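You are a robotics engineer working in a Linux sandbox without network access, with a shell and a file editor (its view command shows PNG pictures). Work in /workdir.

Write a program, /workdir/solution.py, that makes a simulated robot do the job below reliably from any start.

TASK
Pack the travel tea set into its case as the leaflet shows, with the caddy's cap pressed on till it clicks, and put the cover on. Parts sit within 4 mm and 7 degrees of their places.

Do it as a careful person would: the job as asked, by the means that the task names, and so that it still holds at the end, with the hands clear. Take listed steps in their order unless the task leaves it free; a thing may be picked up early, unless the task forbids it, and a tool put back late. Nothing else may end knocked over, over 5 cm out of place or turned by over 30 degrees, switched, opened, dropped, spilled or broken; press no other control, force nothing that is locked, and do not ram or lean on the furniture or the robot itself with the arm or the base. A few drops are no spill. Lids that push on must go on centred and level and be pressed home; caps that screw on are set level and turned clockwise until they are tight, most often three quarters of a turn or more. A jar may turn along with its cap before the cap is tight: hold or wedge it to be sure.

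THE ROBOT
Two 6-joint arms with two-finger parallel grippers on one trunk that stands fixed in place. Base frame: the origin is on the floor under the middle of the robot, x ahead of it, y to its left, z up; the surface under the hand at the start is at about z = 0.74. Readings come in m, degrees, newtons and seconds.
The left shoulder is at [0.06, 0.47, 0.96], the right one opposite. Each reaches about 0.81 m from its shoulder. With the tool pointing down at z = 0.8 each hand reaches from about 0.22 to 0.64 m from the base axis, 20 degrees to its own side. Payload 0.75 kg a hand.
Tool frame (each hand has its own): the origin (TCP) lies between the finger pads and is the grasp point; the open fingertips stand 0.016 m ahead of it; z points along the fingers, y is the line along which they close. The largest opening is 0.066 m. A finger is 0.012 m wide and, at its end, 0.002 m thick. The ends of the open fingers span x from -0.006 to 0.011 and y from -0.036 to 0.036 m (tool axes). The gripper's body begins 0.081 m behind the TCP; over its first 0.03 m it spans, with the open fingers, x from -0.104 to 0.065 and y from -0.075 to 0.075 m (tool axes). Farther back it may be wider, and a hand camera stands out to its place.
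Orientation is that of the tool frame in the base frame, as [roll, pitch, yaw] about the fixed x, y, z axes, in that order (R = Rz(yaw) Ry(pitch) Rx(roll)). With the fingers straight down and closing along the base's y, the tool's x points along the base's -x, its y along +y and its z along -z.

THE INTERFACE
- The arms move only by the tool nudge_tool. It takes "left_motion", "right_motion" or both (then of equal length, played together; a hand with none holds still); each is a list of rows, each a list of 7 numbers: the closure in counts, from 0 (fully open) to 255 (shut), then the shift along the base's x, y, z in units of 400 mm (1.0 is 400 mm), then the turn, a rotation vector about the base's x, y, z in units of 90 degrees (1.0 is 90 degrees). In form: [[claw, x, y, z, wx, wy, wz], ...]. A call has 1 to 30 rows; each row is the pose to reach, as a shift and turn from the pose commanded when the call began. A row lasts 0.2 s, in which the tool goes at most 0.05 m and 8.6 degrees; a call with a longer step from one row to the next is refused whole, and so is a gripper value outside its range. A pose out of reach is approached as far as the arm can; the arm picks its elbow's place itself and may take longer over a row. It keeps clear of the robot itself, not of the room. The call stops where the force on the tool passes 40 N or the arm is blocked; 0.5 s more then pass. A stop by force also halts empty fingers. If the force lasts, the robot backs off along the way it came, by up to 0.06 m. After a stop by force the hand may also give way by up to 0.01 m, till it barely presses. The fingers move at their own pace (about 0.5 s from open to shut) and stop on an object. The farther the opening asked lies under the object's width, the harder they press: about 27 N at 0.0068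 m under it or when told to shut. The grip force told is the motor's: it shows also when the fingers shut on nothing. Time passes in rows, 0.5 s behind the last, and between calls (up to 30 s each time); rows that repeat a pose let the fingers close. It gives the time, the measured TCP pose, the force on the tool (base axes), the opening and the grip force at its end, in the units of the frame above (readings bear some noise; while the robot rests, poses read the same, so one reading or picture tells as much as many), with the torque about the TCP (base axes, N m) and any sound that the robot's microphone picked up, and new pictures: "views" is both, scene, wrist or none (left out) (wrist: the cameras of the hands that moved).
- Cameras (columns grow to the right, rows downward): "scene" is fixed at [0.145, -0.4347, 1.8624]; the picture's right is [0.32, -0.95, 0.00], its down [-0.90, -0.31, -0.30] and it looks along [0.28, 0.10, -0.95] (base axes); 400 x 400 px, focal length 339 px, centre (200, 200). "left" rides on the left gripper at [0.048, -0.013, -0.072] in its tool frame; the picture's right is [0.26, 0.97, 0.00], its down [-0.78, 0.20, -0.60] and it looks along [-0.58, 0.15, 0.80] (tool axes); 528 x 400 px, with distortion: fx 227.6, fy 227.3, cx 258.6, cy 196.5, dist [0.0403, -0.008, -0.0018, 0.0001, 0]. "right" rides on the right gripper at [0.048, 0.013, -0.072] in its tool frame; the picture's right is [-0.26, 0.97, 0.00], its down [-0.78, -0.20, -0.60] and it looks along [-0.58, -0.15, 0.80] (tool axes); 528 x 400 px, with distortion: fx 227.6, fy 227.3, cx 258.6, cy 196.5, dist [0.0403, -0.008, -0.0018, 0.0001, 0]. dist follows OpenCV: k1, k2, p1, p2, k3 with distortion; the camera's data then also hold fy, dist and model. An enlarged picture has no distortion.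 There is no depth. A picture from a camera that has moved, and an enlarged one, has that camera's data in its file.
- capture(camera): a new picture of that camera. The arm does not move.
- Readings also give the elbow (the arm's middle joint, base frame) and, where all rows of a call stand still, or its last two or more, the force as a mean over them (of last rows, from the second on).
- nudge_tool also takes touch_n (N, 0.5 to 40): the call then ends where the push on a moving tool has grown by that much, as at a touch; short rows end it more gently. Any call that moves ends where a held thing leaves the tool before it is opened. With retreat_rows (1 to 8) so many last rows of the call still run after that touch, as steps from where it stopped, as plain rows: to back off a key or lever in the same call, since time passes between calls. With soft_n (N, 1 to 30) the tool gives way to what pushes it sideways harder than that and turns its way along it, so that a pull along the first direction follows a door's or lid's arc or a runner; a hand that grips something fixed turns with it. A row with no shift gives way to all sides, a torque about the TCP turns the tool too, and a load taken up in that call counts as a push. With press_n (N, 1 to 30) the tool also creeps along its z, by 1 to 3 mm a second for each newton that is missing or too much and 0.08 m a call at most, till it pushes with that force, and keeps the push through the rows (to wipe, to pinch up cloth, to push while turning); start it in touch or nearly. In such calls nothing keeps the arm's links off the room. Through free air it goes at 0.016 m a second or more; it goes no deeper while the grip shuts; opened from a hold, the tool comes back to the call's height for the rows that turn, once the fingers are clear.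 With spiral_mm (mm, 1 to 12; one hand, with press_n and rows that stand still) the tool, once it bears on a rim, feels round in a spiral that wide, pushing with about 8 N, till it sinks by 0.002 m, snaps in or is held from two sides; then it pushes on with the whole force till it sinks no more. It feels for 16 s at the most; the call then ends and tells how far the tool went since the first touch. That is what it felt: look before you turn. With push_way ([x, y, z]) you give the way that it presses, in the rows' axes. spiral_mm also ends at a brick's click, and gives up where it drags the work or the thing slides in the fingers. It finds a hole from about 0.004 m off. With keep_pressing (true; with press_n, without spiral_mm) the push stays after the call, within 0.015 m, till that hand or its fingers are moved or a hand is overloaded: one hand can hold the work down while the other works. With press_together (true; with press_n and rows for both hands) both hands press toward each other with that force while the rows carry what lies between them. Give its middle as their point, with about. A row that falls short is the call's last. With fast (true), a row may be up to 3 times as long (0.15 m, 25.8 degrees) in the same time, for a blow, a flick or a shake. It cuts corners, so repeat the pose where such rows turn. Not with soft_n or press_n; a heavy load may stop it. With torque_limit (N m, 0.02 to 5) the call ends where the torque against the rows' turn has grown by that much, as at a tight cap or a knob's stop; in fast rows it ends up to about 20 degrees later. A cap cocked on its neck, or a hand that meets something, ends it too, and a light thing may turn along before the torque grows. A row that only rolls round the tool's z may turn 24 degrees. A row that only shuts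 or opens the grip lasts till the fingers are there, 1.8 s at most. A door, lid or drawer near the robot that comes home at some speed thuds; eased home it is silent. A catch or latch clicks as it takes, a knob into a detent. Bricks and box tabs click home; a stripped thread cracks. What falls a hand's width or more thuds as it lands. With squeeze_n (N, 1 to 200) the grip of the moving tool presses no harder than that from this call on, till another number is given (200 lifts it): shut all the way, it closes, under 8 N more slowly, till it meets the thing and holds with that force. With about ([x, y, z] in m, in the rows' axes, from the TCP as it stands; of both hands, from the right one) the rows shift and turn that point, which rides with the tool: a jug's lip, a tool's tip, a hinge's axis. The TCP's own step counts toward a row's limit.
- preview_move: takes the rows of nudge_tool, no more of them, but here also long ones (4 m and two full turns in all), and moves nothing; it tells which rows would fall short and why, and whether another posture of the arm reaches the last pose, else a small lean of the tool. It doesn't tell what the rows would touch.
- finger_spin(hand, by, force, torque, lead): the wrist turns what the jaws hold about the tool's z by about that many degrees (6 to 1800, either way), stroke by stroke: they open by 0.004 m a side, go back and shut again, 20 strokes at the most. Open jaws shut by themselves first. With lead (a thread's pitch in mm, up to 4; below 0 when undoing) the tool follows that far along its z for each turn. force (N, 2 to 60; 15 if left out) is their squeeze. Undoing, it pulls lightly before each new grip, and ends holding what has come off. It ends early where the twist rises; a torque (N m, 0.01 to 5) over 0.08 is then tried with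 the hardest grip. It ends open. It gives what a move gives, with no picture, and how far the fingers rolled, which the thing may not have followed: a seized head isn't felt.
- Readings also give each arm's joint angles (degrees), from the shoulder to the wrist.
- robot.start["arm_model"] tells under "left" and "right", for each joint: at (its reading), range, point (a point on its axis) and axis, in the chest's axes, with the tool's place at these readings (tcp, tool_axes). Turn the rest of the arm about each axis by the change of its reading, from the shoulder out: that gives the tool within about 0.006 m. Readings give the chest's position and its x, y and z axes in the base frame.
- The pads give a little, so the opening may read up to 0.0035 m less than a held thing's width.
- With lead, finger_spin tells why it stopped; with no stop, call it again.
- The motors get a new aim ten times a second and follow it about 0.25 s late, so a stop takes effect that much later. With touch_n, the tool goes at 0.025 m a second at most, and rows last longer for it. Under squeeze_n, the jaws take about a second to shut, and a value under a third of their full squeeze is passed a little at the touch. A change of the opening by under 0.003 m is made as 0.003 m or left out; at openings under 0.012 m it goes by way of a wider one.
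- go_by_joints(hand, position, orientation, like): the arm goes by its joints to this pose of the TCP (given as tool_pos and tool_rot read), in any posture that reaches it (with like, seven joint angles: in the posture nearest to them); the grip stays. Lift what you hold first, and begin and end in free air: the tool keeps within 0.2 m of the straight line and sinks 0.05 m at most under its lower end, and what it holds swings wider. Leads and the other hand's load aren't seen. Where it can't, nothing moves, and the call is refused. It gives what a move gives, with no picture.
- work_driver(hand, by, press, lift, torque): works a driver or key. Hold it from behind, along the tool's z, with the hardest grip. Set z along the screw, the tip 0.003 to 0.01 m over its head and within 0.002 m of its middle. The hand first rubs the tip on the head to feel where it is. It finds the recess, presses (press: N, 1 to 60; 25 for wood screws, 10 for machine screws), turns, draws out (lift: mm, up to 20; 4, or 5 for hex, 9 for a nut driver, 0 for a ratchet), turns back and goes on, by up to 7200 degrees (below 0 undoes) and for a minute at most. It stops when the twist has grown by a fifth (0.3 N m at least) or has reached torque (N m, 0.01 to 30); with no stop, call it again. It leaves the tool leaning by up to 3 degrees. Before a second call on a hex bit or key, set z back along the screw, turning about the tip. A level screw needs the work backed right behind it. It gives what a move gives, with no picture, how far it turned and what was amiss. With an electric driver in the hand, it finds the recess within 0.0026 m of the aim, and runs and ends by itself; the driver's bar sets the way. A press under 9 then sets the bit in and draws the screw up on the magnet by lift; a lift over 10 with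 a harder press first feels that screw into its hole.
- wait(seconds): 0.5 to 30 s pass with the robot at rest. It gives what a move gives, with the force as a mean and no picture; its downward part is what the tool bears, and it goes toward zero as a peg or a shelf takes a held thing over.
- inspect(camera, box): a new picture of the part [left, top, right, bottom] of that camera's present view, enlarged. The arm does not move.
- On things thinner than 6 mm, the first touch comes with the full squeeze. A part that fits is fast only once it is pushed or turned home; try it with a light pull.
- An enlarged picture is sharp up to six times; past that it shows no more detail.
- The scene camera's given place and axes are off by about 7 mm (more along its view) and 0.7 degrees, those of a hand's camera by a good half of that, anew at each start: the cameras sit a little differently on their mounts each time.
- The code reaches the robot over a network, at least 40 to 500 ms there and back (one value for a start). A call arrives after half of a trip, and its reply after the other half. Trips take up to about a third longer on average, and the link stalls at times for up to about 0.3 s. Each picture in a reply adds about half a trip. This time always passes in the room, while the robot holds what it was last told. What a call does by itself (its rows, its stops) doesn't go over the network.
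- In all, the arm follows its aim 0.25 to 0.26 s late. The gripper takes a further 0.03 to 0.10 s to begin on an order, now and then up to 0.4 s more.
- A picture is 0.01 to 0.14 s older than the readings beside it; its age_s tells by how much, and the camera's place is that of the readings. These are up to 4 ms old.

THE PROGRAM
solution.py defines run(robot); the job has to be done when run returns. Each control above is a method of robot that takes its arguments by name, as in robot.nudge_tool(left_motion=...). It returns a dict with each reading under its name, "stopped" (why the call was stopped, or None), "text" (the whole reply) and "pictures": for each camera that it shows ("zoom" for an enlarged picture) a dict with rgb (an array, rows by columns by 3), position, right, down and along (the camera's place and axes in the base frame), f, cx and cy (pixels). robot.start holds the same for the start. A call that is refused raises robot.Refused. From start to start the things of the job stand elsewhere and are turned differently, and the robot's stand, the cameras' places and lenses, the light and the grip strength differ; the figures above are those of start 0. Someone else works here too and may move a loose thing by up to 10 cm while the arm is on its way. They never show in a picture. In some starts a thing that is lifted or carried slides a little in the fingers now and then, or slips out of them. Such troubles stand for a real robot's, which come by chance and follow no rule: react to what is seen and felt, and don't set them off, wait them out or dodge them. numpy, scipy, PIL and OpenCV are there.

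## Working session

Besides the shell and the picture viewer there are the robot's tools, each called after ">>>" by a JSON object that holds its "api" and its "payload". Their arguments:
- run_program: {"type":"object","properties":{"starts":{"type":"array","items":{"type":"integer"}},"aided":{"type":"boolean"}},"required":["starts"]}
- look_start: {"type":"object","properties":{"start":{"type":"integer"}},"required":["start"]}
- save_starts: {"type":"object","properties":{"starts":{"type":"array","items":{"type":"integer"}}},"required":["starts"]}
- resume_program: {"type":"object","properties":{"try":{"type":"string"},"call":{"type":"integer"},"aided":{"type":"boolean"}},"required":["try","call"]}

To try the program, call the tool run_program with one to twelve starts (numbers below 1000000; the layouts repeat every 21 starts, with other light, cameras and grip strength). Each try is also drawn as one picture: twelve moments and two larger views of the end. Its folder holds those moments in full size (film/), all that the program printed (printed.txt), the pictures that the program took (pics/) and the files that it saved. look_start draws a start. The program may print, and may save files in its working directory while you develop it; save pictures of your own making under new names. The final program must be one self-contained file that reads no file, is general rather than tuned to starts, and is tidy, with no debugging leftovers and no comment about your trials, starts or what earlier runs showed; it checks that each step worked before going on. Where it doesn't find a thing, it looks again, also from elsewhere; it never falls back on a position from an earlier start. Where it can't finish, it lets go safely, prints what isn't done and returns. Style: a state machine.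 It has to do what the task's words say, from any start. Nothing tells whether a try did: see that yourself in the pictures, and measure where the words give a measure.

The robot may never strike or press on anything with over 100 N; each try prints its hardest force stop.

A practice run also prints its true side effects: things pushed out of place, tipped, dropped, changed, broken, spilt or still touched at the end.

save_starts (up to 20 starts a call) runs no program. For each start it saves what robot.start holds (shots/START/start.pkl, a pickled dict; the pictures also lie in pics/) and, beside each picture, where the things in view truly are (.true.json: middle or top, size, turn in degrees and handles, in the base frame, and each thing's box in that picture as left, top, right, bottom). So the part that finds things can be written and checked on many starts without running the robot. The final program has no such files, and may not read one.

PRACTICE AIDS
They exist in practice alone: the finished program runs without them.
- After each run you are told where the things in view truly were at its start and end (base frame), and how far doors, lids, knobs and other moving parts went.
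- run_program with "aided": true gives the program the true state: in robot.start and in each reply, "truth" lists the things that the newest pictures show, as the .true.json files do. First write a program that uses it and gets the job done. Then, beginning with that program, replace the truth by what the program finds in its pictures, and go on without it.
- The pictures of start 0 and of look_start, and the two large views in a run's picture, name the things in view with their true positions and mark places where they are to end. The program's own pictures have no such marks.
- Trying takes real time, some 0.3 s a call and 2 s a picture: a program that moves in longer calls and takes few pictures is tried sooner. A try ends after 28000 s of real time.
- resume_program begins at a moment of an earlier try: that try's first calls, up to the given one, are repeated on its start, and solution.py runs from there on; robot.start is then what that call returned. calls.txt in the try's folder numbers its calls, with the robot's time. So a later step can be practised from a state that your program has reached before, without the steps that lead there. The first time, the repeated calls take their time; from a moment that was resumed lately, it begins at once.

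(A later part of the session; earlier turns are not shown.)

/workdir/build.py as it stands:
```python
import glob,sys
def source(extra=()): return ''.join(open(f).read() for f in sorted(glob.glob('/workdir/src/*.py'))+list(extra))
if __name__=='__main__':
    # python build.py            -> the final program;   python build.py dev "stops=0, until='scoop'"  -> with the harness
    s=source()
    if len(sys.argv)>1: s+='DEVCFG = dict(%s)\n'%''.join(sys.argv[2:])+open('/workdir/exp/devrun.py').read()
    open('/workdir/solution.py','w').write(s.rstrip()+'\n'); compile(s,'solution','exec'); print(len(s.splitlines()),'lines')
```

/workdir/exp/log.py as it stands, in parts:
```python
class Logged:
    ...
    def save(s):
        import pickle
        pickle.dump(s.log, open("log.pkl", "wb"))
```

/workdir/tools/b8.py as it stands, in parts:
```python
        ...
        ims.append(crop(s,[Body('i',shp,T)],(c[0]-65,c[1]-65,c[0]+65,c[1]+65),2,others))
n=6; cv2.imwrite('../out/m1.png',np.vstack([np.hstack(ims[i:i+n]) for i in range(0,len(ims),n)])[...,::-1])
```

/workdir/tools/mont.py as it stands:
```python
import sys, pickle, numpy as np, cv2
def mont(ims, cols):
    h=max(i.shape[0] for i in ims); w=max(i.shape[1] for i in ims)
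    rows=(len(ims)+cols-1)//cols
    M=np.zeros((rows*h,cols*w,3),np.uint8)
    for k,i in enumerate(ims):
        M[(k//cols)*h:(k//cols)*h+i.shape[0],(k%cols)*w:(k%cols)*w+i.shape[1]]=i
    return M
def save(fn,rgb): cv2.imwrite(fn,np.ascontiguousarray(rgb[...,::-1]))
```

```bash
cd /workdir; tail -80 runs/046_start383/calls.txt | cut -c1-220; ls runs/046_start383/pics | tail -40; wc -l src/*.py
```

```text
422 758.7 s nudge_tool
423 758.8 s capture
424 760.1 s nudge_tool
425 761.3 s nudge_tool
426 763.7 s nudge_tool
427 763.7 s capture
428 768.4 s nudge_tool
429 772.0 s nudge_tool
430 775.4 s nudge_tool
431 776.4 s nudge_tool
432 779.7 s nudge_tool
433 782.9 s nudge_tool
434 784.1 s nudge_tool
435 784.2 s capture
436 786.2 s nudge_tool
437 786.3 s capture
438 787.9 s nudge_tool
439 789.1 s nudge_tool
440 790.5 s nudge_tool
441 792.2 s nudge_tool
442 795.0 s nudge_tool
443 795.0 s capture
444 798.0 s nudge_tool
445 800.3 s nudge_tool
446 801.3 s nudge_tool
447 802.6 s nudge_tool
448 805.4 s nudge_tool
449 805.5 s capture
450 809.0 s nudge_tool
451 809.1 s capture
452 812.4 s nudge_tool
453 812.5 s capture
454 816.6 s nudge_tool
455 821.2 s nudge_tool
456 822.4 s nudge_tool
457 822.5 s capture
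458 843.2 s nudge_tool
459 844.8 s nudge_tool
460 844.8 s capture
461 846.8 s nudge_tool
462 846.9 s capture
463 850.0 s nudge_tool
464 851.2 s nudge_tool
465 854.6 s nudge_tool
466 854.7 s capture
467 858.0 s nudge_tool
468 858.1 s capture
469 861.4 s nudge_tool
470 861.5 s capture
471 865.5 s nudge_tool
472 868.5 s nudge_tool
473 871.3 s nudge_tool
474 872.5 s nudge_tool
475 872.5 s capture
476 895.2 s nudge_tool
477 896.8 s nudge_tool
478 896.9 s capture
479 898.9 s nudge_tool
480 899.0 s capture
481 902.2 s nudge_tool
482 903.2 s nudge_tool
483 906.6 s nudge_tool
484 906.6 s capture
485 910.0 s nudge_tool
486 910.0 s capture
487 913.3 s nudge_tool
488 913.4 s capture
489 917.6 s nudge_tool
490 920.6 s nudge_tool
491 923.4 s nudge_tool
492 924.6 s nudge_tool
493 924.7 s capture
494 952.1 s nudge_tool
495 953.6 s nudge_tool
496 953.7 s capture
497 955.8 s nudge_tool
498 955.8 s capture
499 959.2 s nudge_tool
500 963.5 s nudge_tool
501 967.4 s nudge_tool
483_left.json
483_left.png
490_left.json
490_left.png
496_left.json
496_left.png
498_left.json
498_left.png
500_left.json
500_left.png
504_left.json
504_left.png
508_left.json
508_left.png
510_left.json
510_left.png
514_left.json
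514_left.png
516_left.json
516_left.png
518_left.json
518_left.png
523_left.json
523_left.png
527_left.json
527_left.png
529_left.json
529_left.png
533_left.json
533_left.png
535_left.json
535_left.png
537_left.json
537_left.png
542_left.json
542_left.png
546_left.json
546_left.png
548_left.json
548_left.png
   160 src/a_core.py
   324 src/b_shapes.py
   260 src/c_view.py
    69 src/d_map.py
   156 src/e_arm.py
   411 src/f_find.py
   269 src/g_plan.py
   431 src/h_job.py
  2080 total
```

```bash
cd /workdir; cat src/h_job.py
```

```text
# ---------------------------------------------------------------- the job

# Hand poses for a look at the whole worktop: x, y, z, azimuth and tilt of the fingers.
VIEWPOINTS = {
    "left": [(0.33, 0.25, 1.03, 0, -10), (0.44, 0.26, 1.00, -20, -20), (0.52, 0.30, 0.97, -10, 5),
             (0.44, 0.24, 0.99, 55, -5), (0.40, 0.13, 0.99, -5, -15), (0.32, 0.05, 1.02, -10, -10),
             (0.50, 0.12, 0.96, -38, 12), (0.35, 0.09, 1.00, -52, -10), (0.44, 0.22, 0.98, -115, -5)],
    "right": [(0.46, -0.58, 1.03, -20, -15), (0.34, -0.54, 1.07, 0, -10), (0.43, -0.28, 1.01, -50, -5),
              (0.33, -0.22, 1.03, 0, -10), (0.42, -0.23, 1.00, 30, -20), (0.34, -0.09, 1.00, 52, -10),
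              (0.48, -0.12, 0.96, 40, 12), (0.43, -0.25, 0.98, 115, -5)]}
# The leaflet's steps. Within one of them the order is free.
STEPS = [["scoop"], CUPS, TALL, ["cap"], ["infuser"], ["lid"], ["cover"]]
MOST_LEGS, MOST_SEARCHES, MOST_SURVEYS, MOST_PRESSES, MOST_STOPS = 14, 6, 3, 2, 15


class Job:
    """The state machine: each state is a method that returns the next state, or None at the end.

    After the survey, each leg goes select, (preview), approach, grasp, carry, line_up, insert or
    set_down, release, check and back to select, which accepts a thing once it is seen in its seat.
    search, make_room, withdraw, retry, press and recover put right what a check finds amiss.
    """

    def __init__(self, robot):
        self.arms, self.refused = [Arm(robot, hand) for hand in HANDS], robot.Refused
        self.scene, self.tries, self.done = Scene(self.arms), collections.Counter(), []
        self.arm, self.name, self.leg = self.arms[0], None, None
        # While a thing is held: the tool's pose in its frame as last seen, and as when it last lay firm.
        self.grip = self.grasped = None
        self.unclicked = False

    def run(self):
        state = self.survey
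        while state:
            state = self.step(state)
        left = [name for name in SEATS if name not in self.done] + ["the cap's click"] * self.unclicked
        print("Not done: " + ", ".join(left) if left else "The set is packed and covered.")

    def step(self, state):
        """Run a state. A stop leads to recover, and too many of them to the end."""
        try:
            return state()
        except (Blocked, self.refused, np.linalg.LinAlgError) as stop:
            print(f"Held up: {stop}")
            self.tries["blocked"] += 1
            if self.tries["blocked"] < MOST_STOPS:
                return self.recover
            return self.finish if self.tries["blocked"] < MOST_STOPS + 3 else None

    # -------- the thing in hand

    @property
    def body(self):
        return self.scene.bodies[self.name]

    @property
    def parent(self):
        """What the thing is about to be set on, unless that is a free spot."""
        return SEATS[self.name][0] if self.leg.goal is None else None

    @property
    def depth(self):
        """How far the thing has to go in."""
        return SEATS[self.name][2] * MM if self.parent else 0.0

    def holding(self):
        return self.arm.width > 6 * MM

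    def slid(self):
        """Whether the grip is no longer the one that the leg was planned for."""
        change = log6(inv(self.leg.grip) @ self.grip)
        return norm(change[:3]) > 7 * MM or norm(change[3:]) > 6 * DEG

    def rest(self):
        """The pose in which the thing is to be left."""
        planned = self.leg.leave @ inv(self.leg.grip)
        if not self.parent:
            return planned
        seat = self.scene.seat(self.name)
        if self.body.shape.round:
            return pose(levelled(planned)[:3, :3], seat[:3, 3])
        return max(equivalents(self.name, seat, self.arm), key=lambda T: T[:3, 0] @ planned[:3, 0])

    def aim(self, height):
        """The tool pose that holds the thing at a height over its place."""
        return shifted(self.rest(), height * UP) @ self.grip

    def gap(self):
        """How far the highest point of the thing's foot is from being down."""
        return foot(self.body.shape, inv(self.rest()) @ self.arm.tool @ inv(self.grip))

    # -------- moving and looking

    def cloud(self):
        """Points on the working hand and on what it holds."""
        cloud = hand_cloud(self.arm.width)
        return cloud if self.grip is None else np.r_[cloud, load_cloud(self.body.shape, self.grip)]

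    def lift(self):
        """Take the working hand up till it clears all that stands on the table."""
        T = raised(self.arm.tool, self.cloud())
        if T[2, 3] > self.arm.tool[2, 3] + 3 * MM:
            self.arm.follow(self.arm.solve(self.arm.drawn_in(between(self.arm.tool, T, 9)))[0])

    def travel(self, T):
        """Take the working hand over everything to a tool pose, or to above it."""
        self.lift()
        cloud, bodies = self.cloud(), self.scene.others(None if self.grip is None else self.name)
        self.arm.follow(route(self.arm, self.arm.drawn_in(raised(T, cloud), 11 * MM), cloud, bodies))

    def park(self, arm):
        """Take a hand up and out to its own side."""
        self.arm, side = arm, arm.side
        T = pose(pointing(side * 45 * DEG), arm.given_base[:3, 3] + [0.21, side * 0.21, 0.08])
        if norm((arm.tool - T)[:3, 3]) > 0.06:
            self.travel(T)

    def use(self, arm, opening):
        """Get the other arm out of an arm's way, and open this one's fingers."""
        self.park(self.arms[1 - self.arms.index(arm)])
        self.arm = arm
        if abs(arm.width - opening) > 2 * MM:
            self.lift()
            arm.grip(opening)

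    def tour(self, count):
        """Take both hands to their viewpoints in turn, a little differently each time."""
        aside = (count + 1) % 3 - 1
        for arm in self.arms:
            self.use(arm, OPEN)
            for x, y, z, azimuth, tilt in VIEWPOINTS[arm.hand]:
                self.travel(pose(pointing((azimuth + 12 * aside) * DEG, tilt * DEG), (x, y + 0.03 * aside, z)))
                yield arm

    def look(self, focus=None):
        """Update the scene and the grip from a new shot. Returns the shot and the fits made in it."""
        shot, scene = self.arm.look(), self.scene
        shot.mask_fingers()
        if self.grip is None:
            return shot, scene.observe(shot, None, focus)
        floor = lowest(self.body.shape, scene.flat(self.name, shot.tool @ inv(self.grip)))
        fit, slid = in_hand(shot, self.name, self.grasped, scene.others(self.name) if self.name in PARTS else (), floor)
        fits = {self.name: fit} if fit.support > 0.6 else {}
        self.grip = inv(fit.T) @ shot.tool if fits else self.grip
        if slid:
            print(f"The {self.name} has slid in the fingers.")
            self.grasped = self.grip
        scene.put(self.name, shot.tool @ inv(self.grip))
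        fits.update(scene.observe(shot, self.name, focus))
        shot.mask(self.body.shape, shot.tool @ inv(self.grip))
        return shot, fits

    def confirm(self, name):
        """Look at a thing; if it does not show where it should, look for it round about. Returns
        whether it is still within a few millimetres and degrees of where it was taken to be."""
        before = self.scene.bodies[name].T
        shot, fits = self.look(name)
        if name not in fits:
            self.scene.find([shot], [name], around(before[:3, 3], 0.13))
        change = self.scene.bodies[name].T - before
        turned = change[:3, 2] if SHAPES[name].round else change[:3, :3] * 0.7
        return name not in self.scene.lost and norm(change[:3, 3]) < 0.012 and norm(turned) < 8 * DEG

    def push(self, T):
        """Press down at a tool pose, harder and harder till the cap snaps home, and ease off."""
        for depth in np.arange(3, 31, 3) * MM:
            if "snap" in self.arm.heard or self.arm.push > 26:
                break
            self.arm.follow(self.arm.solve(shifted(T, -depth * UP)[None])[0], learn=0)
        self.arm.straight(self.arm.tool, learn=0)

    # -------- states

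    def survey(self):
        """Find everything from all viewpoints."""
        self.scene, misses = Scene(self.arms), self.tries["survey"]
        self.scene.survey([arm.look() for arm in self.tour(misses)], misses)
        self.tries["survey"] += 1
        if "case" in self.scene.bodies:
            return self.select
        return self.survey if self.tries["survey"] < MOST_SURVEYS else self.finish

    def select(self):
        """Choose the next thing in the leaflet's order, and how to take it."""
        scene, tries = self.scene, self.tries
        step = next(filter(None, ([name for name in step if name not in self.done] for step in STEPS)), [])
        for name in ("case", *SEATS) if step else ():
            if name in scene.lost and tries["search", name] < (MOST_SEARCHES if name in ("case", *step) else 2):
                self.name = name
                return self.search
        ready = [name for name in step if name not in scene.lost and tries[name] < MOST_LEGS]
        if not ready or "case" in scene.lost:
            return self.finish
        for name in ready:
            if scene.seated(name, tries[name]):
                self.name = name
                return self.accept
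        self.leg = plan(scene, self.arms, self.name) if self.name in ready else None
        self.leg = self.leg or min(filter(None, (plan(scene, self.arms, name) for name in ready)),
                                   key=lambda leg: leg.cost, default=None)
        self.name = self.leg.name if self.leg else ready[0]
        tries[self.name] += 1
        if not self.leg:
            return self.make_room
        bare = norm((self.body.T - scene.seat(self.name))[:2, 3]) > 1.2 * self.body.shape.size
        return self.preview if bare and (self.parent in PARTS or self.name == "cover") else self.approach

    def make_room(self):
        """No grip will do: look at the thing afresh, and the next time move a neighbour away."""
        scene, places = self.scene, np.array([self.body.middle, self.scene.seat(self.name)[:3, 3]])
        self.tries["room"] += 1
        if self.tries["room"] % 2:
            scene.lost.add(self.name)
            return self.select
        apart = {body.name: norm(places - body.middle, axis=1).min()
                 for body in scene.others(self.name, *scene.packed) if body.name in PARTS}
        near = sorted((name for name in apart if apart[name] < 0.15), key=apart.get)
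        self.leg = next(filter(None, (plan(scene, self.arms, name, aside=True) for name in near)), None)
        self.name = self.leg.name if self.leg else self.name
        return self.approach if self.leg else self.select

    def search(self):
        """Look for a lost thing round where it was, and every other time from all viewpoints."""
        scene, name, shots = self.scene, self.name, []
        self.tries["search", name] += 1
        if name in scene.bodies and self.tries["search", name] % 2:
            point = self.body.middle * [1, 1, 0] + (TABLE + (0.15 if name == "cover" else 0.02)) * UP
            options = {arm: outlooks(arm, point, scene.others()) for arm in self.arms}
            self.use(min(options, key=lambda arm: options[arm][1]), OPEN)
            for T in options[self.arm][0]:
                self.travel(T)
                shots.append(self.look()[0])
            area = around(point, 0.16)
        else:
            tours = self.tries["search", name] // 2
            shots = [self.look()[0] for _ in self.tour(tours)]
            area = search_area(name, max(tours - 1, 0))
        scene.find(shots, scene.lost.intersection(PARTS) if name in PARTS else [name], area)
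        if name not in scene.lost:
            self.tries["search", name] += self.tries["search", name] % 2
        return self.select

    def preview(self):
        """Look at a seat that the thing will hide, from where the hand will be."""
        self.use(self.leg.arm, OPEN)
        slanting = lean(self.leg.leave) < 135 * DEG
        self.travel(backed(shifted(self.leg.leave, (self.depth + 0.02) * UP), 0.06 * slanting))
        if not self.confirm("case"):
            return self.select
        if self.parent != "case":
            self.look(self.parent)
        return self.approach

    def approach(self):
        """Bring the open fingers round the thing, looking at it on the way."""
        leg, arm, (_, depth, _, opening) = self.leg, self.leg.arm, HOLDS[self.name]
        hold = inv(leg.origin) @ leg.take

        def take():
            if not self.body.shape.round:
                return self.body.T @ hold
            swing = Rotation.from_rotvec(np.cross(leg.origin[:3, 2], self.body.T[:3, 2])).as_matrix()
            return pose(swing @ leg.origin[:3, :3], self.body.T[:3, 3]) @ hold

        self.use(arm, opening)
        self.travel(backed(take(), BACK_OFF))
        for by in (BACK_OFF, 0.03):
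            arm.straight(arm.drawn_in(backed(take(), by)))
            if not self.confirm(self.name):
                return self.select
        leg.take, leg.origin = take(), self.body.T
        arm.settle(backed(leg.take, depth + 0.01), 1.2 * MM)
        return self.grasp if arm.settle(leg.take, 1.8 * MM, learn=4.5 * MM) < 4.5 * MM else self.withdraw

    def grasp(self):
        """Shut the fingers, and check by their opening that they hold the thing."""
        grip = pinched(self.name, self.leg.grip @ inv(self.leg.take) @ self.arm.tool)
        self.arm.grip(0.0)
        if not self.holding() or not -12 * MM < self.arm.width - HOLDS[self.name][2] < 3.5 * MM:
            self.arm.grip(HOLDS[self.name][3])
            return self.withdraw
        self.grip = self.grasped = grip
        return self.carry

    def withdraw(self):
        """Back off from a grasp that did not come about."""
        self.arm.shunned.append(self.leg.take)
        self.arm.straight(self.arm.drawn_in(backed(self.arm.tool, BACK_OFF)), learn=0)
        self.confirm(self.name)
        return self.select

    def carry(self):
        """Lift the thing, see how it lies in the fingers, and take it over its place."""
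        self.lift()
        self.look()
        if self.slid():
            self.leg = diverted(self.scene, self.leg, self.grip, aside=False)
        self.travel(self.aim(0.0))
        return self.line_up if self.holding() else self.recover

    def line_up(self):
        """Bring the thing down to just over its place by eye."""
        arm, scene, before = self.arm, self.scene, self.scene.bodies["case"].T
        for height in (22 * MM, 7 * MM, None) if self.parent else (12 * MM, None):
            shot, fits = self.look("case" if self.parent else None)
            if self.parent and "case" in scene.strays:
                scene.find([shot], ["case"], around(before[:3, 3], 0.13))
            if self.parent and ("case" in scene.lost or self.name not in fits):
                return self.retry
            changed = self.slid() or norm((scene.bodies["case"].T - before)[:3, 3]) > 0.012
            if changed and self.tries["divert", self.name] < MOST_LEGS:
                self.tries["divert", self.name] += 1
                self.leg = diverted(scene, self.leg, self.grip, aside=False)
                return self.carry
            if height:
                arm.straight(arm.drawn_in(self.aim(self.depth + height)))
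        return self.insert if self.parent else self.set_down

    def set_down(self):
        """Lower the thing onto a free spot till it stands."""
        for height in (6 * MM, -1.5 * MM):
            self.arm.straight(self.aim(height), 0.004, learn=0)
            if self.arm.tool[2, 3] > self.aim(height)[2, 3] + 4 * MM:
                break
        return self.release

    def insert(self):
        """Lower the thing into its seat. Where it meets a rim, circle on that to find the way in."""
        arm, depth = self.arm, self.depth
        arm.heard = ""
        arm.settle(self.aim(depth + 3.5 * MM), 0.9 * MM)
        for radius in (0.0, 1.7, 3.2):
            entry = self.aim(max(depth - 7 * MM, -2 * MM))
            if radius:
                arm.follow(arm.solve(pose(None, circle(radius, 0, 14)[:, :3]) @ entry)[0], learn=0)
            arm.straight(entry, 0.004, learn=0)
            if self.gap() < depth - 3 * MM:
                arm.straight(self.aim(-2 * MM), 0.004, learn=0)
                self.look()
                if -8 * MM < self.gap() < max(2.8 * MM, 0.35 * depth):
                    if self.name == "cap":
                        self.push(self.aim(0.0))
                    elif self.name in NESTED and norm((arm.tool - self.aim(0.0))[:2, 3]) > 1.1 * MM:
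                        arm.settle(self.aim(0.8 * MM), 0.9 * MM, learn=2.5 * MM)
                    return self.release
        return self.release if "snap" in arm.heard else self.retry

    def retry(self):
        """The thing has not gone in: try again, and every third time set it aside for a new grip."""
        self.tries["retry", self.name] += 1
        if self.tries["retry", self.name] % 3 == 0 or "case" in self.scene.lost:
            self.leg = diverted(self.scene, self.leg, self.grip, aside=True)
        return self.carry

    def release(self):
        """Ease off, let go and back away."""
        arm, scene, name = self.arm, self.scene, self.name
        scene.put(name, arm.tool @ inv(self.grip))
        if not self.parent:
            scene.enter(name, scene.flat(name, self.body.T) if name == "scoop" else self.body.T)
        scene.lost.add(name)
        arm.straight(arm.tool, learn=0)
        self.grip = None
        arm.grip(min(HOLDS[name][2] + LET_GO, OPEN))
        arm.straight(arm.drawn_in(backed(arm.tool, 0.05)), 0.008, learn=0)
        return self.check

    def check(self):
        """See where the thing has come to rest."""
        self.scene.lost.discard(self.name)
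        self.confirm(self.name)
        if self.name == "cap" and "snap" in self.arm.heard:
            self.scene.put(self.name, self.scene.seat(self.name))
        return self.select

    def accept(self):
        """A thing sits where it belongs. The cap also has to have snapped home."""
        if self.name == "cap":
            self.unclicked = not any("snap" in arm.heard for arm in self.arms)
            if self.unclicked and self.tries["press"] < MOST_PRESSES:
                return self.press
        self.scene.pack(self.name)
        self.done.append(self.name)
        return self.select

    def press(self):
        """Push the cap home with the shut fingertips."""
        arm, R = self.leg.arm, self.leg.leave[:3, :3]
        corner = np.array([PAD_X - 5.1 * np.clip(R[2, 0] / 0.1, -1, 1), 0.0, TIP]) * MM
        touch = pose(R, apply(self.body.T, self.body.shape.height * UP) - R @ corner)
        self.tries["press"] += 1
        self.use(arm, 0.0)
        self.travel(shifted(touch, 0.02 * UP))
        arm.settle(shifted(touch, 5 * MM * UP), 1.2 * MM)
        self.push(touch)
        arm.straight(arm.drawn_in(shifted(touch, 0.04 * UP)), learn=0)
        arm.grip(OPEN)
        return self.check

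    def recover(self):
        """After a stop: rise, and go on with what is in the hand, or look for what has left it."""
        if self.leg:
            self.leg.arm.shunned.append(self.leg.take if self.grip is None else self.leg.leave)
        if self.grip is not None:
            self.arm.grip(0.0)
            if not self.holding():
                print(f"The {self.name} has slipped out of the fingers.")
                self.scene.put(self.name, self.arm.tool @ inv(self.grip))
                self.scene.lost.add(self.name)
                self.grip = None
        self.lift()
        if self.grip is not None:
            return self.retry
        return self.select if "case" in self.scene.bodies else self.survey

    def finish(self):
        """Put back whatever is still held, and take both hands clear."""
        if self.grip is not None:
            self.travel(self.leg.take)
            self.arm.straight(self.leg.take, 0.006, learn=0)
            self.grip = None
            self.arm.grip(OPEN)
        for arm in sorted(self.arms, key=lambda arm: arm is not self.arm):
            self.park(arm)


def run(robot):
    """Do the job, and print how it has ended."""
    Job(robot).run()
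```

```bash
cd /workdir; cat src/f_find.py
```

```text
# ---------------------------------------------------------------- finding and tracking things

TABLE = 0.74
# Ranges of x and y in which things are looked for first.
WORKTOP = ((0.24, 0.76), (-0.45, 0.46))
AREAS = {"case": ((0.3, 0.7), (-0.5, 0.2)), "board": ((0.35, 0.65), (-0.15, 0.42)),
         "cover": ((0.3, 0.7), (-0.85, -0.25)), "basket": ((0.46, 0.66), (0.15, 0.75)),
         "leaflet": ((0.68, 0.9), (-0.5, 0.1))}
SHAPES = {"case": CASE, "board": BOARD, "cover": COVER, "basket": BASKET, "leaflet": LEAFLET, **PARTS}
ROLLS = (0, -20, 20, -42, 42)  # how the scoop may lie
UPTURNED = 145 * DEG  # the lean from which a thing is upside down
STANDING, ASKEW = spread(15, 0.15, 15, rise=0.3), spread(15, 15)


def yaws(step, span=(0, 360)):
    """Rotations about the vertical, every so many degrees."""
    return turn(2, np.arange(*span, step) * DEG)


def lattice(area, step, z, rotations=np.eye(3)[None]):
    """Poses on a grid over ranges of x and y, with each of some rotations."""
    places = np.stack(np.meshgrid(*(np.arange(*span, step) for span in area), [z]), -1).reshape(-1, 1, 3)
    return pose(rotations, places).reshape(-1, 4, 4)


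def around(point, reach):
    """Ranges of x and y round a point."""
    return [(point[k] - reach, point[k] + reach) for k in (0, 1)]


def search_area(name, misses):
    """Where to look for a thing: farther to the sides each time that it has been missed."""
    x, (right, left) = AREAS.get(name, WORKTOP)
    return x, (right - 0.2 * misses, left + 0.2 * misses)


def peaks(shots, patches, poses, count, apart, others=()):
    """The poses that agree best with the shots' colours and lie well apart, each nudged to its best."""
    score, result = likeness(shots, patches, poses), []
    step = spread(0.12 * apart / MM, 0.0, 4.0, 0.0)
    while len(result) < count and score.max(initial=0) > 0.1:
        T = poses[score.argmax()]
        score[norm(poses[:, :2, 3] - T[:2, 3], axis=1) < apart] = 0
        trials = pose(None, T[:3, 3]) @ exp6(Fit.DRAWS[::8] * step) @ pose(T[:3, :3])
        fine = likeness(shots, patches, trials, others)
        result.append((fine.max(), trials[fine.argmax()]))
    return sorted(result, key=lambda entry: -entry[0])


def viewers(shots, shape, T, count):
    """Up to so many of the shots that show a shape best."""
    points = apply(T, shape.points[::max(1, len(shape.points) // 40)])
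    merit = [shot.shows(points).mean() / norm(shot.camera[:3, 3] - points.mean(0)) for shot in shots]
    return [shots[i] for i in np.argsort(merit)[::-1][:count] if merit[i] > 0.3]


def mirroring(shape, R):
    """A bright metal part's patches when it is tipped over by a rotation. It is light wherever it faces up;
    elsewhere it mirrors the ground, or is dark inside."""
    light, rest, (sheen, faces) = [], [], METALS[shape]
    for points, normals, paints in faces:
        rise = normals @ R[2]
        light.append((points[rise > 0.45], normals[rise > 0.45], sheen))
        rest.append((points[np.abs(rise) < 0.3], normals[np.abs(rise) < 0.3], paints))
    return [patch for patch in light + rest if len(patch[0])]


def toppled(shape, R):
    """How a part rests when tipped over by a rotation: its pose over the origin, and its patches."""
    rest = pose(R, np.r_[-(R @ shape.middle)[:2], -(shape.points @ R[2]).min()])
    ring = circle(1.0, 0.0, 20)[:, :3] / MM
    reach = (apply(rest, shape.points) @ ring.T).max(0)[:, None] + 8 * MM
    if shape in METALS:
        patches = mirroring(shape, R)
    elif shape.round:
        patches = [(points, normals, (paints[0] + " lit",)) for points, normals, paints in shape.patches[-2::-1]]
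    else:
        patches = [(points, normals @ R, paints) for points, normals, paints in shape.patches[:-1]]
    return rest, patches + shape.sole + [(apply(inv(rest), reach * ring), unit(ring + 0.3 * UP) @ R, GROUND)]


def overturned(shape, T, by=0.0):
    """The pose in which a thing is in the same place, or a little along its axis, but the other way up."""
    return T @ pose(turn(0, np.pi), (shape.height + by) * UP)


def end_for_end(shape, T):
    """Where a round thing lies on its side, the poses in which it lies there the other way round."""
    lying = shape.round and abs(lean(T) - 90 * DEG) < 22 * DEG
    return [overturned(shape, T, by * MM) for by in (0, -10, 10) if lying]


def other_way_up(shot, T):
    """Whether a shot shows the cap to be the other way up than at a pose. Its outline does not tell,
    but in its mouth the far wall is much darker than the rim and the floor."""
    from_below = apply(inv(T), shot.camera[:3, 3])[2] < 0
    T = T if from_below else overturned(SHAPES["cap"], T)
    eye = unit(apply(inv(T), shot.camera[:3, 3]))
    arc = turn(2, np.arctan2(-eye[1], -eye[0]) + np.linspace(-50, 50, 15) * DEG)
    points = apply(T, np.stack([arc @ [r, 0, z] for r, z in ((20.4, 7), (21.4, 0), (3, 0))]) * MM)
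    wall, rim, floor = read(shot.colour, shot.pixels(apply(inv(shot.camera), points)))[..., 0]
    plain = eye[2] < -0.45 and abs(T[2, 2]) > 0.85 and shot.shows(points).mean() > 0.85
    return plain and from_below != (np.median((rim + floor) / 2 - wall) > 0.3)


def lowest(shape, T):
    """The height of a shape's lowest point."""
    return apply(T, shape.points)[:, 2].min()


def foot(shape, T):
    """The height of the highest point of a shape's foot."""
    return T[2, 3] + norm(T[2, :2] * shape.corners[-1, :2])


def pinched(name, grip):
    """A grip (the tool's pose in a thing's frame) once the fingers have centred and squared the thing."""
    T = inv(grip)
    if not SHAPES[name].round:
        T = pose(turn(2, np.arctan(T[0, 1] / T[1, 1]))) @ T
    return inv(shifted(T, [0.0, -apply(T, apply(grip, TIP * MM * UP) * [1, 0, 1])[1], 0.0]))


def in_hand(shot, name, grip, others, floor):
    """A fit of a held thing, and whether it has slid from a grip: it can only do so between the pads,
    and no lower than a floor."""
    shape, start = SHAPES[name], shot.tool @ inv(grip)
    pads = shot.tool @ pose(None, (PAD_X * MM, 0.0, 0.012))
    firm = Fit([shot], shape, start, np.r_[1.2 * MM, 0.4 * MM, 1.2 * MM, 1.2 * DEG, 1.5 * DEG, 0.5 * DEG], others, pads)
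    best, loose = firm, np.r_[3 * MM, 0.5 * MM, 3 * MM, 3 * DEG, 5 * DEG, 0.5 * DEG]
    for angle, slide in itertools.product((0, -10, 10, -22, 22), (0, 6, 12, 19, 26)):
        if best.support < 0.85 or not (slide or angle):
            slid = pads @ pose(turn(1, angle * DEG), -slide * MM * pads[2, :3] * [1, 0, 1]) @ inv(pads) @ start
            fit = Fit([shot], shape, slid, loose, others, pads)
            held = shape.gap(apply(inv(fit.T) @ pads, 5 * MM * UP)) < 2 * MM
            if fit.merit > best.merit and held and lowest(shape, fit.T) > floor - 6 * MM:
                best = fit
    return (best, True) if best.merit > firm.merit + 0.06 and best.support > 0.7 else (firm, False)


class Scene:
    """The bodies in the room, kept up to date from every picture. packed holds the places of the things
    in the case, lost names what has to be looked for, strays what did not fit in the last shot,
    and edge is the x at which the table begins."""

    def __init__(self, arms):
        self.map, self.shapes, self.bodies, self.packed = Map(arms), dict(SHAPES), {}, {}
        self.lost, self.strays, self.edge = set(), set(), None

    def others(self, *names):
        """The bodies whose places are known, but for those named. With the case goes what is in it."""
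        gone = self.lost.union(names)
        gone.update(self.packed if "case" in gone else ())
        return [body for name, body in self.bodies.items() if name not in gone]

    def seat(self, name):
        """The pose in which a thing belongs. What nests in the pot has play, and uses it to keep over the pocket."""
        parent, place, _ = SEATS[name]
        T = levelled(self.bodies[parent].T) @ pose(None, np.array(place) * MM)
        return shifted(T, capped((self.seat("pot") - T)[:3, 3] * [1, 1, 0], 1.3 * MM)) if name in NESTED else T

    def awaited(self, name):
        """Whether a thing has a seat that is ready for it."""
        return name in SEATS and SEATS[name][0] in ("case", *self.packed) and "case" in self.bodies

    def seated(self, name, tries):
        """Whether a thing is down in its seat. It cannot sit too deep, however it may look.
        What has play has to sit near the middle, above all in the first tries; the cover centres itself."""
        body, off = self.bodies[name], inv(self.seat(name)) @ self.bodies[name].T
        miss = body.middle - self.seat("pot" if name in NESTED else name)[:3, 3]
        limit = min(2.4 + 0.2 * tries, 3.8) if name in NESTED else 3.8 if name in PARTS else 9
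        return norm(miss[:2]) < limit * MM and foot(body.shape, off) < 3.8 * MM and lean(off) < 6 * DEG

    def pack(self, name):
        """From now on a thing rides with the case, upright and within the play of its seat."""
        body, seat = self.bodies[name], self.seat(name)
        miss = (apply(body.T, body.shape.height * UP) - seat[:3, 3]) * [1, 1, 0]
        T = pose(levelled(body.T)[:3, :3], seat[:3, 3] + capped(miss, (2.4 if name in NESTED else 1.4) * MM))
        self.packed[name] = inv(levelled(self.bodies["case"].T)) @ T
        self.shapes["case"] = self.bodies["case"].shape = filled(self.packed)
        self.carry_along()

    def level(self, points):
        """The height of the table, the board or the case at some places."""
        level = np.full(points.shape[:-1], TABLE)
        for body in self.others(*PARTS, "cover", "basket", "leaflet"):
            level[body.gap(points * [1, 1, 0] + (TABLE + 4 * MM) * UP) < 0] = TABLE + body.shape.height
        return level

    def flat(self, name, T):
        """The pose in which a thing would stand upright at a pose's place. An upturned cap stays so."""
        if name == "cap" and lean(T) > UPTURNED:
            return overturned(SHAPES[name], self.flat(name, overturned(SHAPES[name], T)))
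        place = apply(T, SHAPES[name].middle)
        place[2] = self.level(place) if name in PARTS else TABLE
        if self.awaited(name) and norm(place[:2] - self.seat(name)[:2, 3]) < 5 * MM:
            place[2] = self.seat(name)[2, 3]
        return pose(levelled(T)[:3, :3] if SHAPES[name].round else turn(2, heading(T)), place)

    def put(self, name, T, sigma=ASKEW):
        """Take a body to be at a pose, whatever was known of it."""
        body = self.bodies.setdefault(name, Body(name, self.shapes[name], T))
        body.T = T
        self.map.assume(body, sigma)
        self.lost.discard(name)

    def enter(self, name, T):
        """Put a body flat on the ground if it nearly is so, and else as it is."""
        flat = self.flat(name, T)
        if lean(inv(flat) @ T) < 6 * DEG and abs(flat[2, 3] - T[2, 3]) < 3.5 * MM:
            self.put(name, flat, STANDING)
        else:
            self.put(name, T)
        self.carry_along()

    def carry_along(self):
        """Keep what is packed in its place in the case."""
        for name, place in self.packed.items():
            self.put(name, self.bodies["case"].T @ place, spread(1.0, 0.3, 5, rise=0.5))

    def sightings(self, shots, sigma, names):
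        """Fit the named bodies in each shot, near where they are taken to be."""
        result = []
        for name in names:
            body = self.bodies[name]
            for shot in viewers(shots, body.shape, body.T, 6 if name in PARTS else len(shots)):
                fit = Fit([shot], body.shape, body.T, sigma, self.others(name))
                if fit.support > 0.55 and fit.count > 30:
                    result.append(sighting(shot, body, fit))
        return result

    def find_cameras(self, shots):
        """Find how each camera sits on its hand, from the fingers' edges."""
        found = []
        for shot in shots:
            fit = max((Fit([shot], shot.fingers, shot.camera @ inv(mount), spread(6, 0.45))
                       for mount in (shot.arm.mount, shot.arm.given_mount)), key=lambda fit: fit.support)
            if fit.support > 0.75:
                fit.information *= 0.2
                found.append(sighting(shot, None, fit))
                self.map.solve(found)
        self.map.solve(found, keep=True)
        for shot in shots:
            shot.mask_fingers()

    def find_landmark(self, shots, name, area, twin):
        """Find the case or the board while the arms' readings are still some degrees off.
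        Its twin is the turn after which it looks much the same."""
        shape, options = SHAPES[name], []
        for _, found in peaks(shots, shape.patches, lattice(area, 0.025, TABLE, yaws(12)), 1, 0.08):
            for T in (found, found @ pose(turn(2, twin))):
                fits = []
                near = lattice(around(T[:3, 3], 0.045), 0.013, TABLE, T[:3, :3] @ yaws(6, (-12, 13)))
                for shot in viewers(shots, shape, T, 8):
                    for _, start in peaks([shot], shape.patches, near, 1, 0.05):
                        rough = Fit([shot], shape, start, spread(8, 3.5, rise=15))
                        fit = Fit([shot], shape, rough.T, spread(4, 2, rise=8))
                        if fit.support > 0.6 and fit.count > 60:
                            fits.append((shot, fit))
                options.append((sum(fit.count * (fit.support - 0.5) for _, fit in fits), T, fits))
        _, T, fits = max(options, key=lambda option: option[0], default=(0, None, []))
        if fits:
            self.enter(name, T)
        return [sighting(shot, self.bodies[name], fit) for shot, fit in fits]

    def find_edge(self, shots):
        """Find the nearest line across the worktop along which the table shows."""
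        lines = pose(None, [(x, 0.0, TABLE) for x in np.arange(0.15, 0.45, 0.004)])
        share = agreement(shots, spots([(0, y, 0) for y in range(-500, 300, 20)], "table"), lines, self.others(), 0.0)
        self.edge = lines[np.argmax(share >= 0.5 * share.max()), 0, 3]

    def judge(self, shots, name, T):
        """A thing's pose near a guess, with a score from its edges and colours.
        It is taken to stand flat unless a tilted pose fits clearly better."""
        shape, others = self.shapes[name], self.others(name)
        shots, tipped = viewers(shots, shape, T, 5), shape.round and lean(T) > 35 * DEG
        patches = toppled(shape, T[:3, :3])[1] if tipped else shape.patches

        def rated(start, sigma, trust, patches=patches):
            fit = Fit(shots, shape, start, sigma, others)
            sound = fit.support > 0.5 and lowest(shape, fit.T) > TABLE - 7 * MM
            merit = trust * fit.support * sound * likeness(shots, patches, fit.T[None], others)[0]
            return merit, fit.support, fit.T

        if not shape.outlines and not len(shape.edges):
            return likeness(shots, patches, T[None], others)[0], T
        flat, standing = self.flat(name, T), spread(15 if name == "basket" else 5, 0.3, 6, rise=0.7)
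        options = [rated(T, spread(6, 9), 0.87) if tipped else rated(flat, standing, 1.0)]
        if name == "scoop" and options[0][1] < 0.85:
            for roll in (*ROLLS, 180):
                rest, rolled = toppled(shape, turn(0, roll * DEG))
                options.append(rated(flat @ rest, spread(3, 3, 5, rise=2), 0.9 - abs(roll) / 1500, rolled))
        elif shape.round and (tipped or options[0][1] < 0.8):
            middle = pose(None, shape.middle)
            for draws in Fit.DRAWS.reshape(-1, 4, 6).swapaxes(0, 1):
                trials = T @ middle @ exp6(draws * spread(4, 12, 4)) @ inv(middle)
                options.append(rated(trials[likeness(shots, patches, trials).argmax()], spread(2.5, 6), 0.87))
            options.append(rated(max(options, key=lambda option: option[0])[2], spread(1.5, 4), 0.87))
        elif name == "cover" and options[0][1] < 0.75:
            for start in [T] + [flat @ toppled(shape, R @ turn(0, 12 * DEG) @ R.T)[0] for R in yaws(45)]:
                propped = rated(Fit(shots, shape, start, spread(15, 6), others).T, spread(5, 2), 0.87)
                options += [propped] * (propped[1] > 0.72)
        return max(options, key=lambda option: option[0])[::2]

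    def candidates(self, shots, name, area, tilt):
        """Likely poses of a thing within an area, standing or tipped over, each with its score."""
        shape, result = self.shapes[name], []
        rest, patches = toppled(shape, turn(0, tilt)) if tilt else (np.eye(4), shape.patches)
        if name in PARTS:
            rotations = yaws(360) if shape.round and tilt in (0, np.pi) else yaws(20 if shape.round else 12)
            poses, apart = lattice(area, 0.01 if tilt else 0.007, TABLE + 4 * MM, rotations), 0.03
            if name in self.bodies:
                poses[:, 2, 3] = np.maximum(self.level(poses[:, :3, 3]), poses[:, 2, 3])
            for body in self.others(name, "board"):
                poses = poses[body.gap(poses[:, :3, 3] + 10 * MM * UP) > (20 if body.name == "leaflet" else 6) * MM]
        else:
            poses, apart = lattice(area, 0.02, TABLE, yaws(10)), 0.06
        for score, T in peaks(shots, patches, poses @ rest, 8 if tilt else 4, apart, self.others(name)):
            if score > max([0.25] + [entry[0] for entry in result]):
                result += [(*self.judge(shots, name, guess), name) for guess in [T] + end_for_end(shape, T)[:1]]
        return result

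    def find(self, shots, names, area):
        """Look for things where they were or belong, and then all over an area, standing and lying."""
        names, found = list(names), []
        self.lost.update(names)
        for name in filter(self.bodies.get, names):
            last = self.bodies[name].T
            guesses = [last] + ([pose(levelled(last)[:3, :3], self.seat(name)[:3, 3])] if self.awaited(name) else [])
            found += [(*self.judge(shots, name, T), name) for T in guesses]
        for tilts, needed in (((), 0.6), ((0,), 0.42), ((55,), 0.42), ((90, 180), 0.3)):
            found += [entry for name in names for tilt in tilts if not tilt or SHAPES[name].round and len(shots) > 1
                      for entry in self.candidates(shots, name, area, tilt * DEG)]
            for score, T, name in sorted(found, key=lambda entry: -entry[0]):
                middle, rivals = apply(T, SHAPES[name].middle), self.others("board", "case", *self.packed)
                if name in names and score > needed and all(body.gap(middle) > 4 * MM for body in rivals):
                    self.enter(name, T)
                    names.remove(name)

    def survey(self, shots, misses):
        """Calibrate the arms on the case and the board, and find everything else."""
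        self.find_cameras(shots)
        self.map.solve([entry for name, twin in (("case", np.pi), ("board", np.pi / 2))
                        for entry in self.find_landmark(shots, name, search_area(name, misses), twin)])
        if "case" not in self.bodies:
            return
        for sigma in (spread(6, 1.5), spread(3, 1.0)):
            self.map.solve(self.sightings(shots, sigma, list(self.bodies)))
        for name in ("cover", "basket", "leaflet"):
            self.find(shots, [name], search_area(name, misses))
        self.find(shots, PARTS, WORKTOP)
        for sigma, keep in ((spread(2.5, 1.5), False), (spread(1.5, 1.0), True)):
            self.map.solve(self.sightings(shots, sigma, [body.name for body in self.others("basket", "leaflet")]), keep)
        self.find_edge(shots)

    def track(self, shot, body, loose):
        """A body's fit in a shot. A loose part may have been nudged or tilted, the scoop may lie rolled,
        and the cap the other way up."""
        shape, others, flat = body.shape, self.others(body.name), self.flat(body.name, body.T)
        firm = Fit([shot], shape, body.T, spread(2.0, 0.8), others, shot.tool)
        starts, standing = [], spread(2.5, 0.5, 2.5, rise=1.2)
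        if loose:
            starts += [(flat, standing)] + [(T, spread(4, 4)) for T in [body.T] + end_for_end(shape, body.T)]
        if loose and body.name == "scoop":
            starts += [(flat @ pose(None, (0, aside * MM, 0)), standing) for aside in (-3, 3)]
            starts += [(flat @ toppled(shape, turn(0, roll * DEG))[0], spread(4, 4)) for roll in ROLLS[1:]]
        best = max([firm] + [Fit([shot], shape, T, sigma, others) for T, sigma in starts],
                   key=lambda fit: fit.merit - 0.03 * (lean(inv(flat) @ fit.T) > 6.5 * DEG) + 0.02 * (fit is firm))
        if best.support > 0.7 and norm(best.T[:3, 2] - body.T[:3, 2]) > 6.5 * DEG:
            self.enter(body.name, best.T)
        if loose and body.name == "cap" and best.support > 0.65 and other_way_up(shot, best.T):
            self.enter(body.name, self.flat(body.name, overturned(shape, best.T)))
            return self.track(shot, body, False)
        return best

    def shown(self, shot, name, T):
        """How well a thing's own colours show at a pose."""
        shape = self.shapes[name]
        patches = toppled(shape, T[:3, :3])[1] if shape.round and lean(T) > 35 * DEG else shape.patches
        return likeness([shot], patches[:-1], T[None], self.others(name))[0]

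    def observe(self, shot, held, focus):
        """Bring the map and the arm's calibration up to date with a shot, and return the fits made.
        The body in focus may have been nudged; any other that plainly is not where it should be is lost."""
        seen, fits, self.strays = [], {}, set()
        for body in self.others("basket", "leaflet", held, *(set(self.packed) - {focus})):
            if norm(body.middle - shot.camera[:3, 3]) < 0.3 + body.shape.size:
                fit = self.track(shot, body, body.name == focus and focus in PARTS and focus not in self.packed)
                if fit.count <= 30:
                    continue
                entry, error = sighting(shot, body, fit), log6(inv(fit.T) @ body.T)
                moved = error @ inv(inv(entry[3]) + np.diag(spread(1.5, 2.0) ** 2)) @ error > 9
                doubtful = fit.support < 0.8 and body.name in PARTS
                if fit.support < 0.5 or (doubtful and self.shown(shot, body.name, fit.T) < 0.17):
                    self.strays.add(body.name)
                elif fit.support > 0.58 + 3 / fit.count and (body.name == focus or not moved or fit.merit > 0.72):
                    seen.append(entry)
                    fits[body.name] = fit
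                    if moved or body.name == focus:
                        self.map.loosen(body, spread(5, 0.0, 3, rise=0.0) if moved else spread(1.0, 0.0, 0.4, rise=0.0))
        self.map.solve(seen, keep=True)
        shot.arm.play = shot.play
        if focus in self.packed and focus in fits:
            self.pack(focus)
        self.carry_along()
        for name in self.strays.difference(("case", "board"), self.packed):
            if self.shown(shot, name, self.bodies[name].T) < 0.2:
                self.lost.add(name)
        return fits
```

```bash
cd /workdir/tools; export OMP_NUM_THREADS=1; python - <<'EOF'
from dev import *
import glob,os
fs=sorted(glob.glob('/workdir/runs/046_start383/pics/*.png'),key=lambda f:int(os.path.basename(f).split('_')[0]))
print([os.path.basename(f)[:-4] for f in fs[-50:]])
ims=[]
for f in fs[-36:-16]:
    im=np.uint8(255*(cv2.imread(f)[...,::-1]/255.)**.7); im=cv2.resize(im,(396,300)); cv2.putText(im,os.path.basename(f)[:-4],(4,16),0,.5,(255,255,0),1); ims.append(im)
save('../out/m1.png',mont(ims,4))
EOF
```

```text
['355_left', '360_left', '362_left', '371_left', '374_left', '376_left', '382_left', '390_right', '392_right', '397_right', '400_right', '402_right', '404_right', '411_right', '416_right', '424_left', '426_left', '431_left', '434_left', '437_left', '443_left', '451_right', '453_right', '459_right', '461_right', '463_right', '465_right', '469_right', '473_right', '481_left', '483_left', '490_left', '496_left', '498_left', '500_left', '504_left', '508_left', '510_left', '514_left', '516_left', '518_left', '523_left', '527_left', '529_left', '533_left', '535_left', '537_left', '542_left', '546_left', '548_left']
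```

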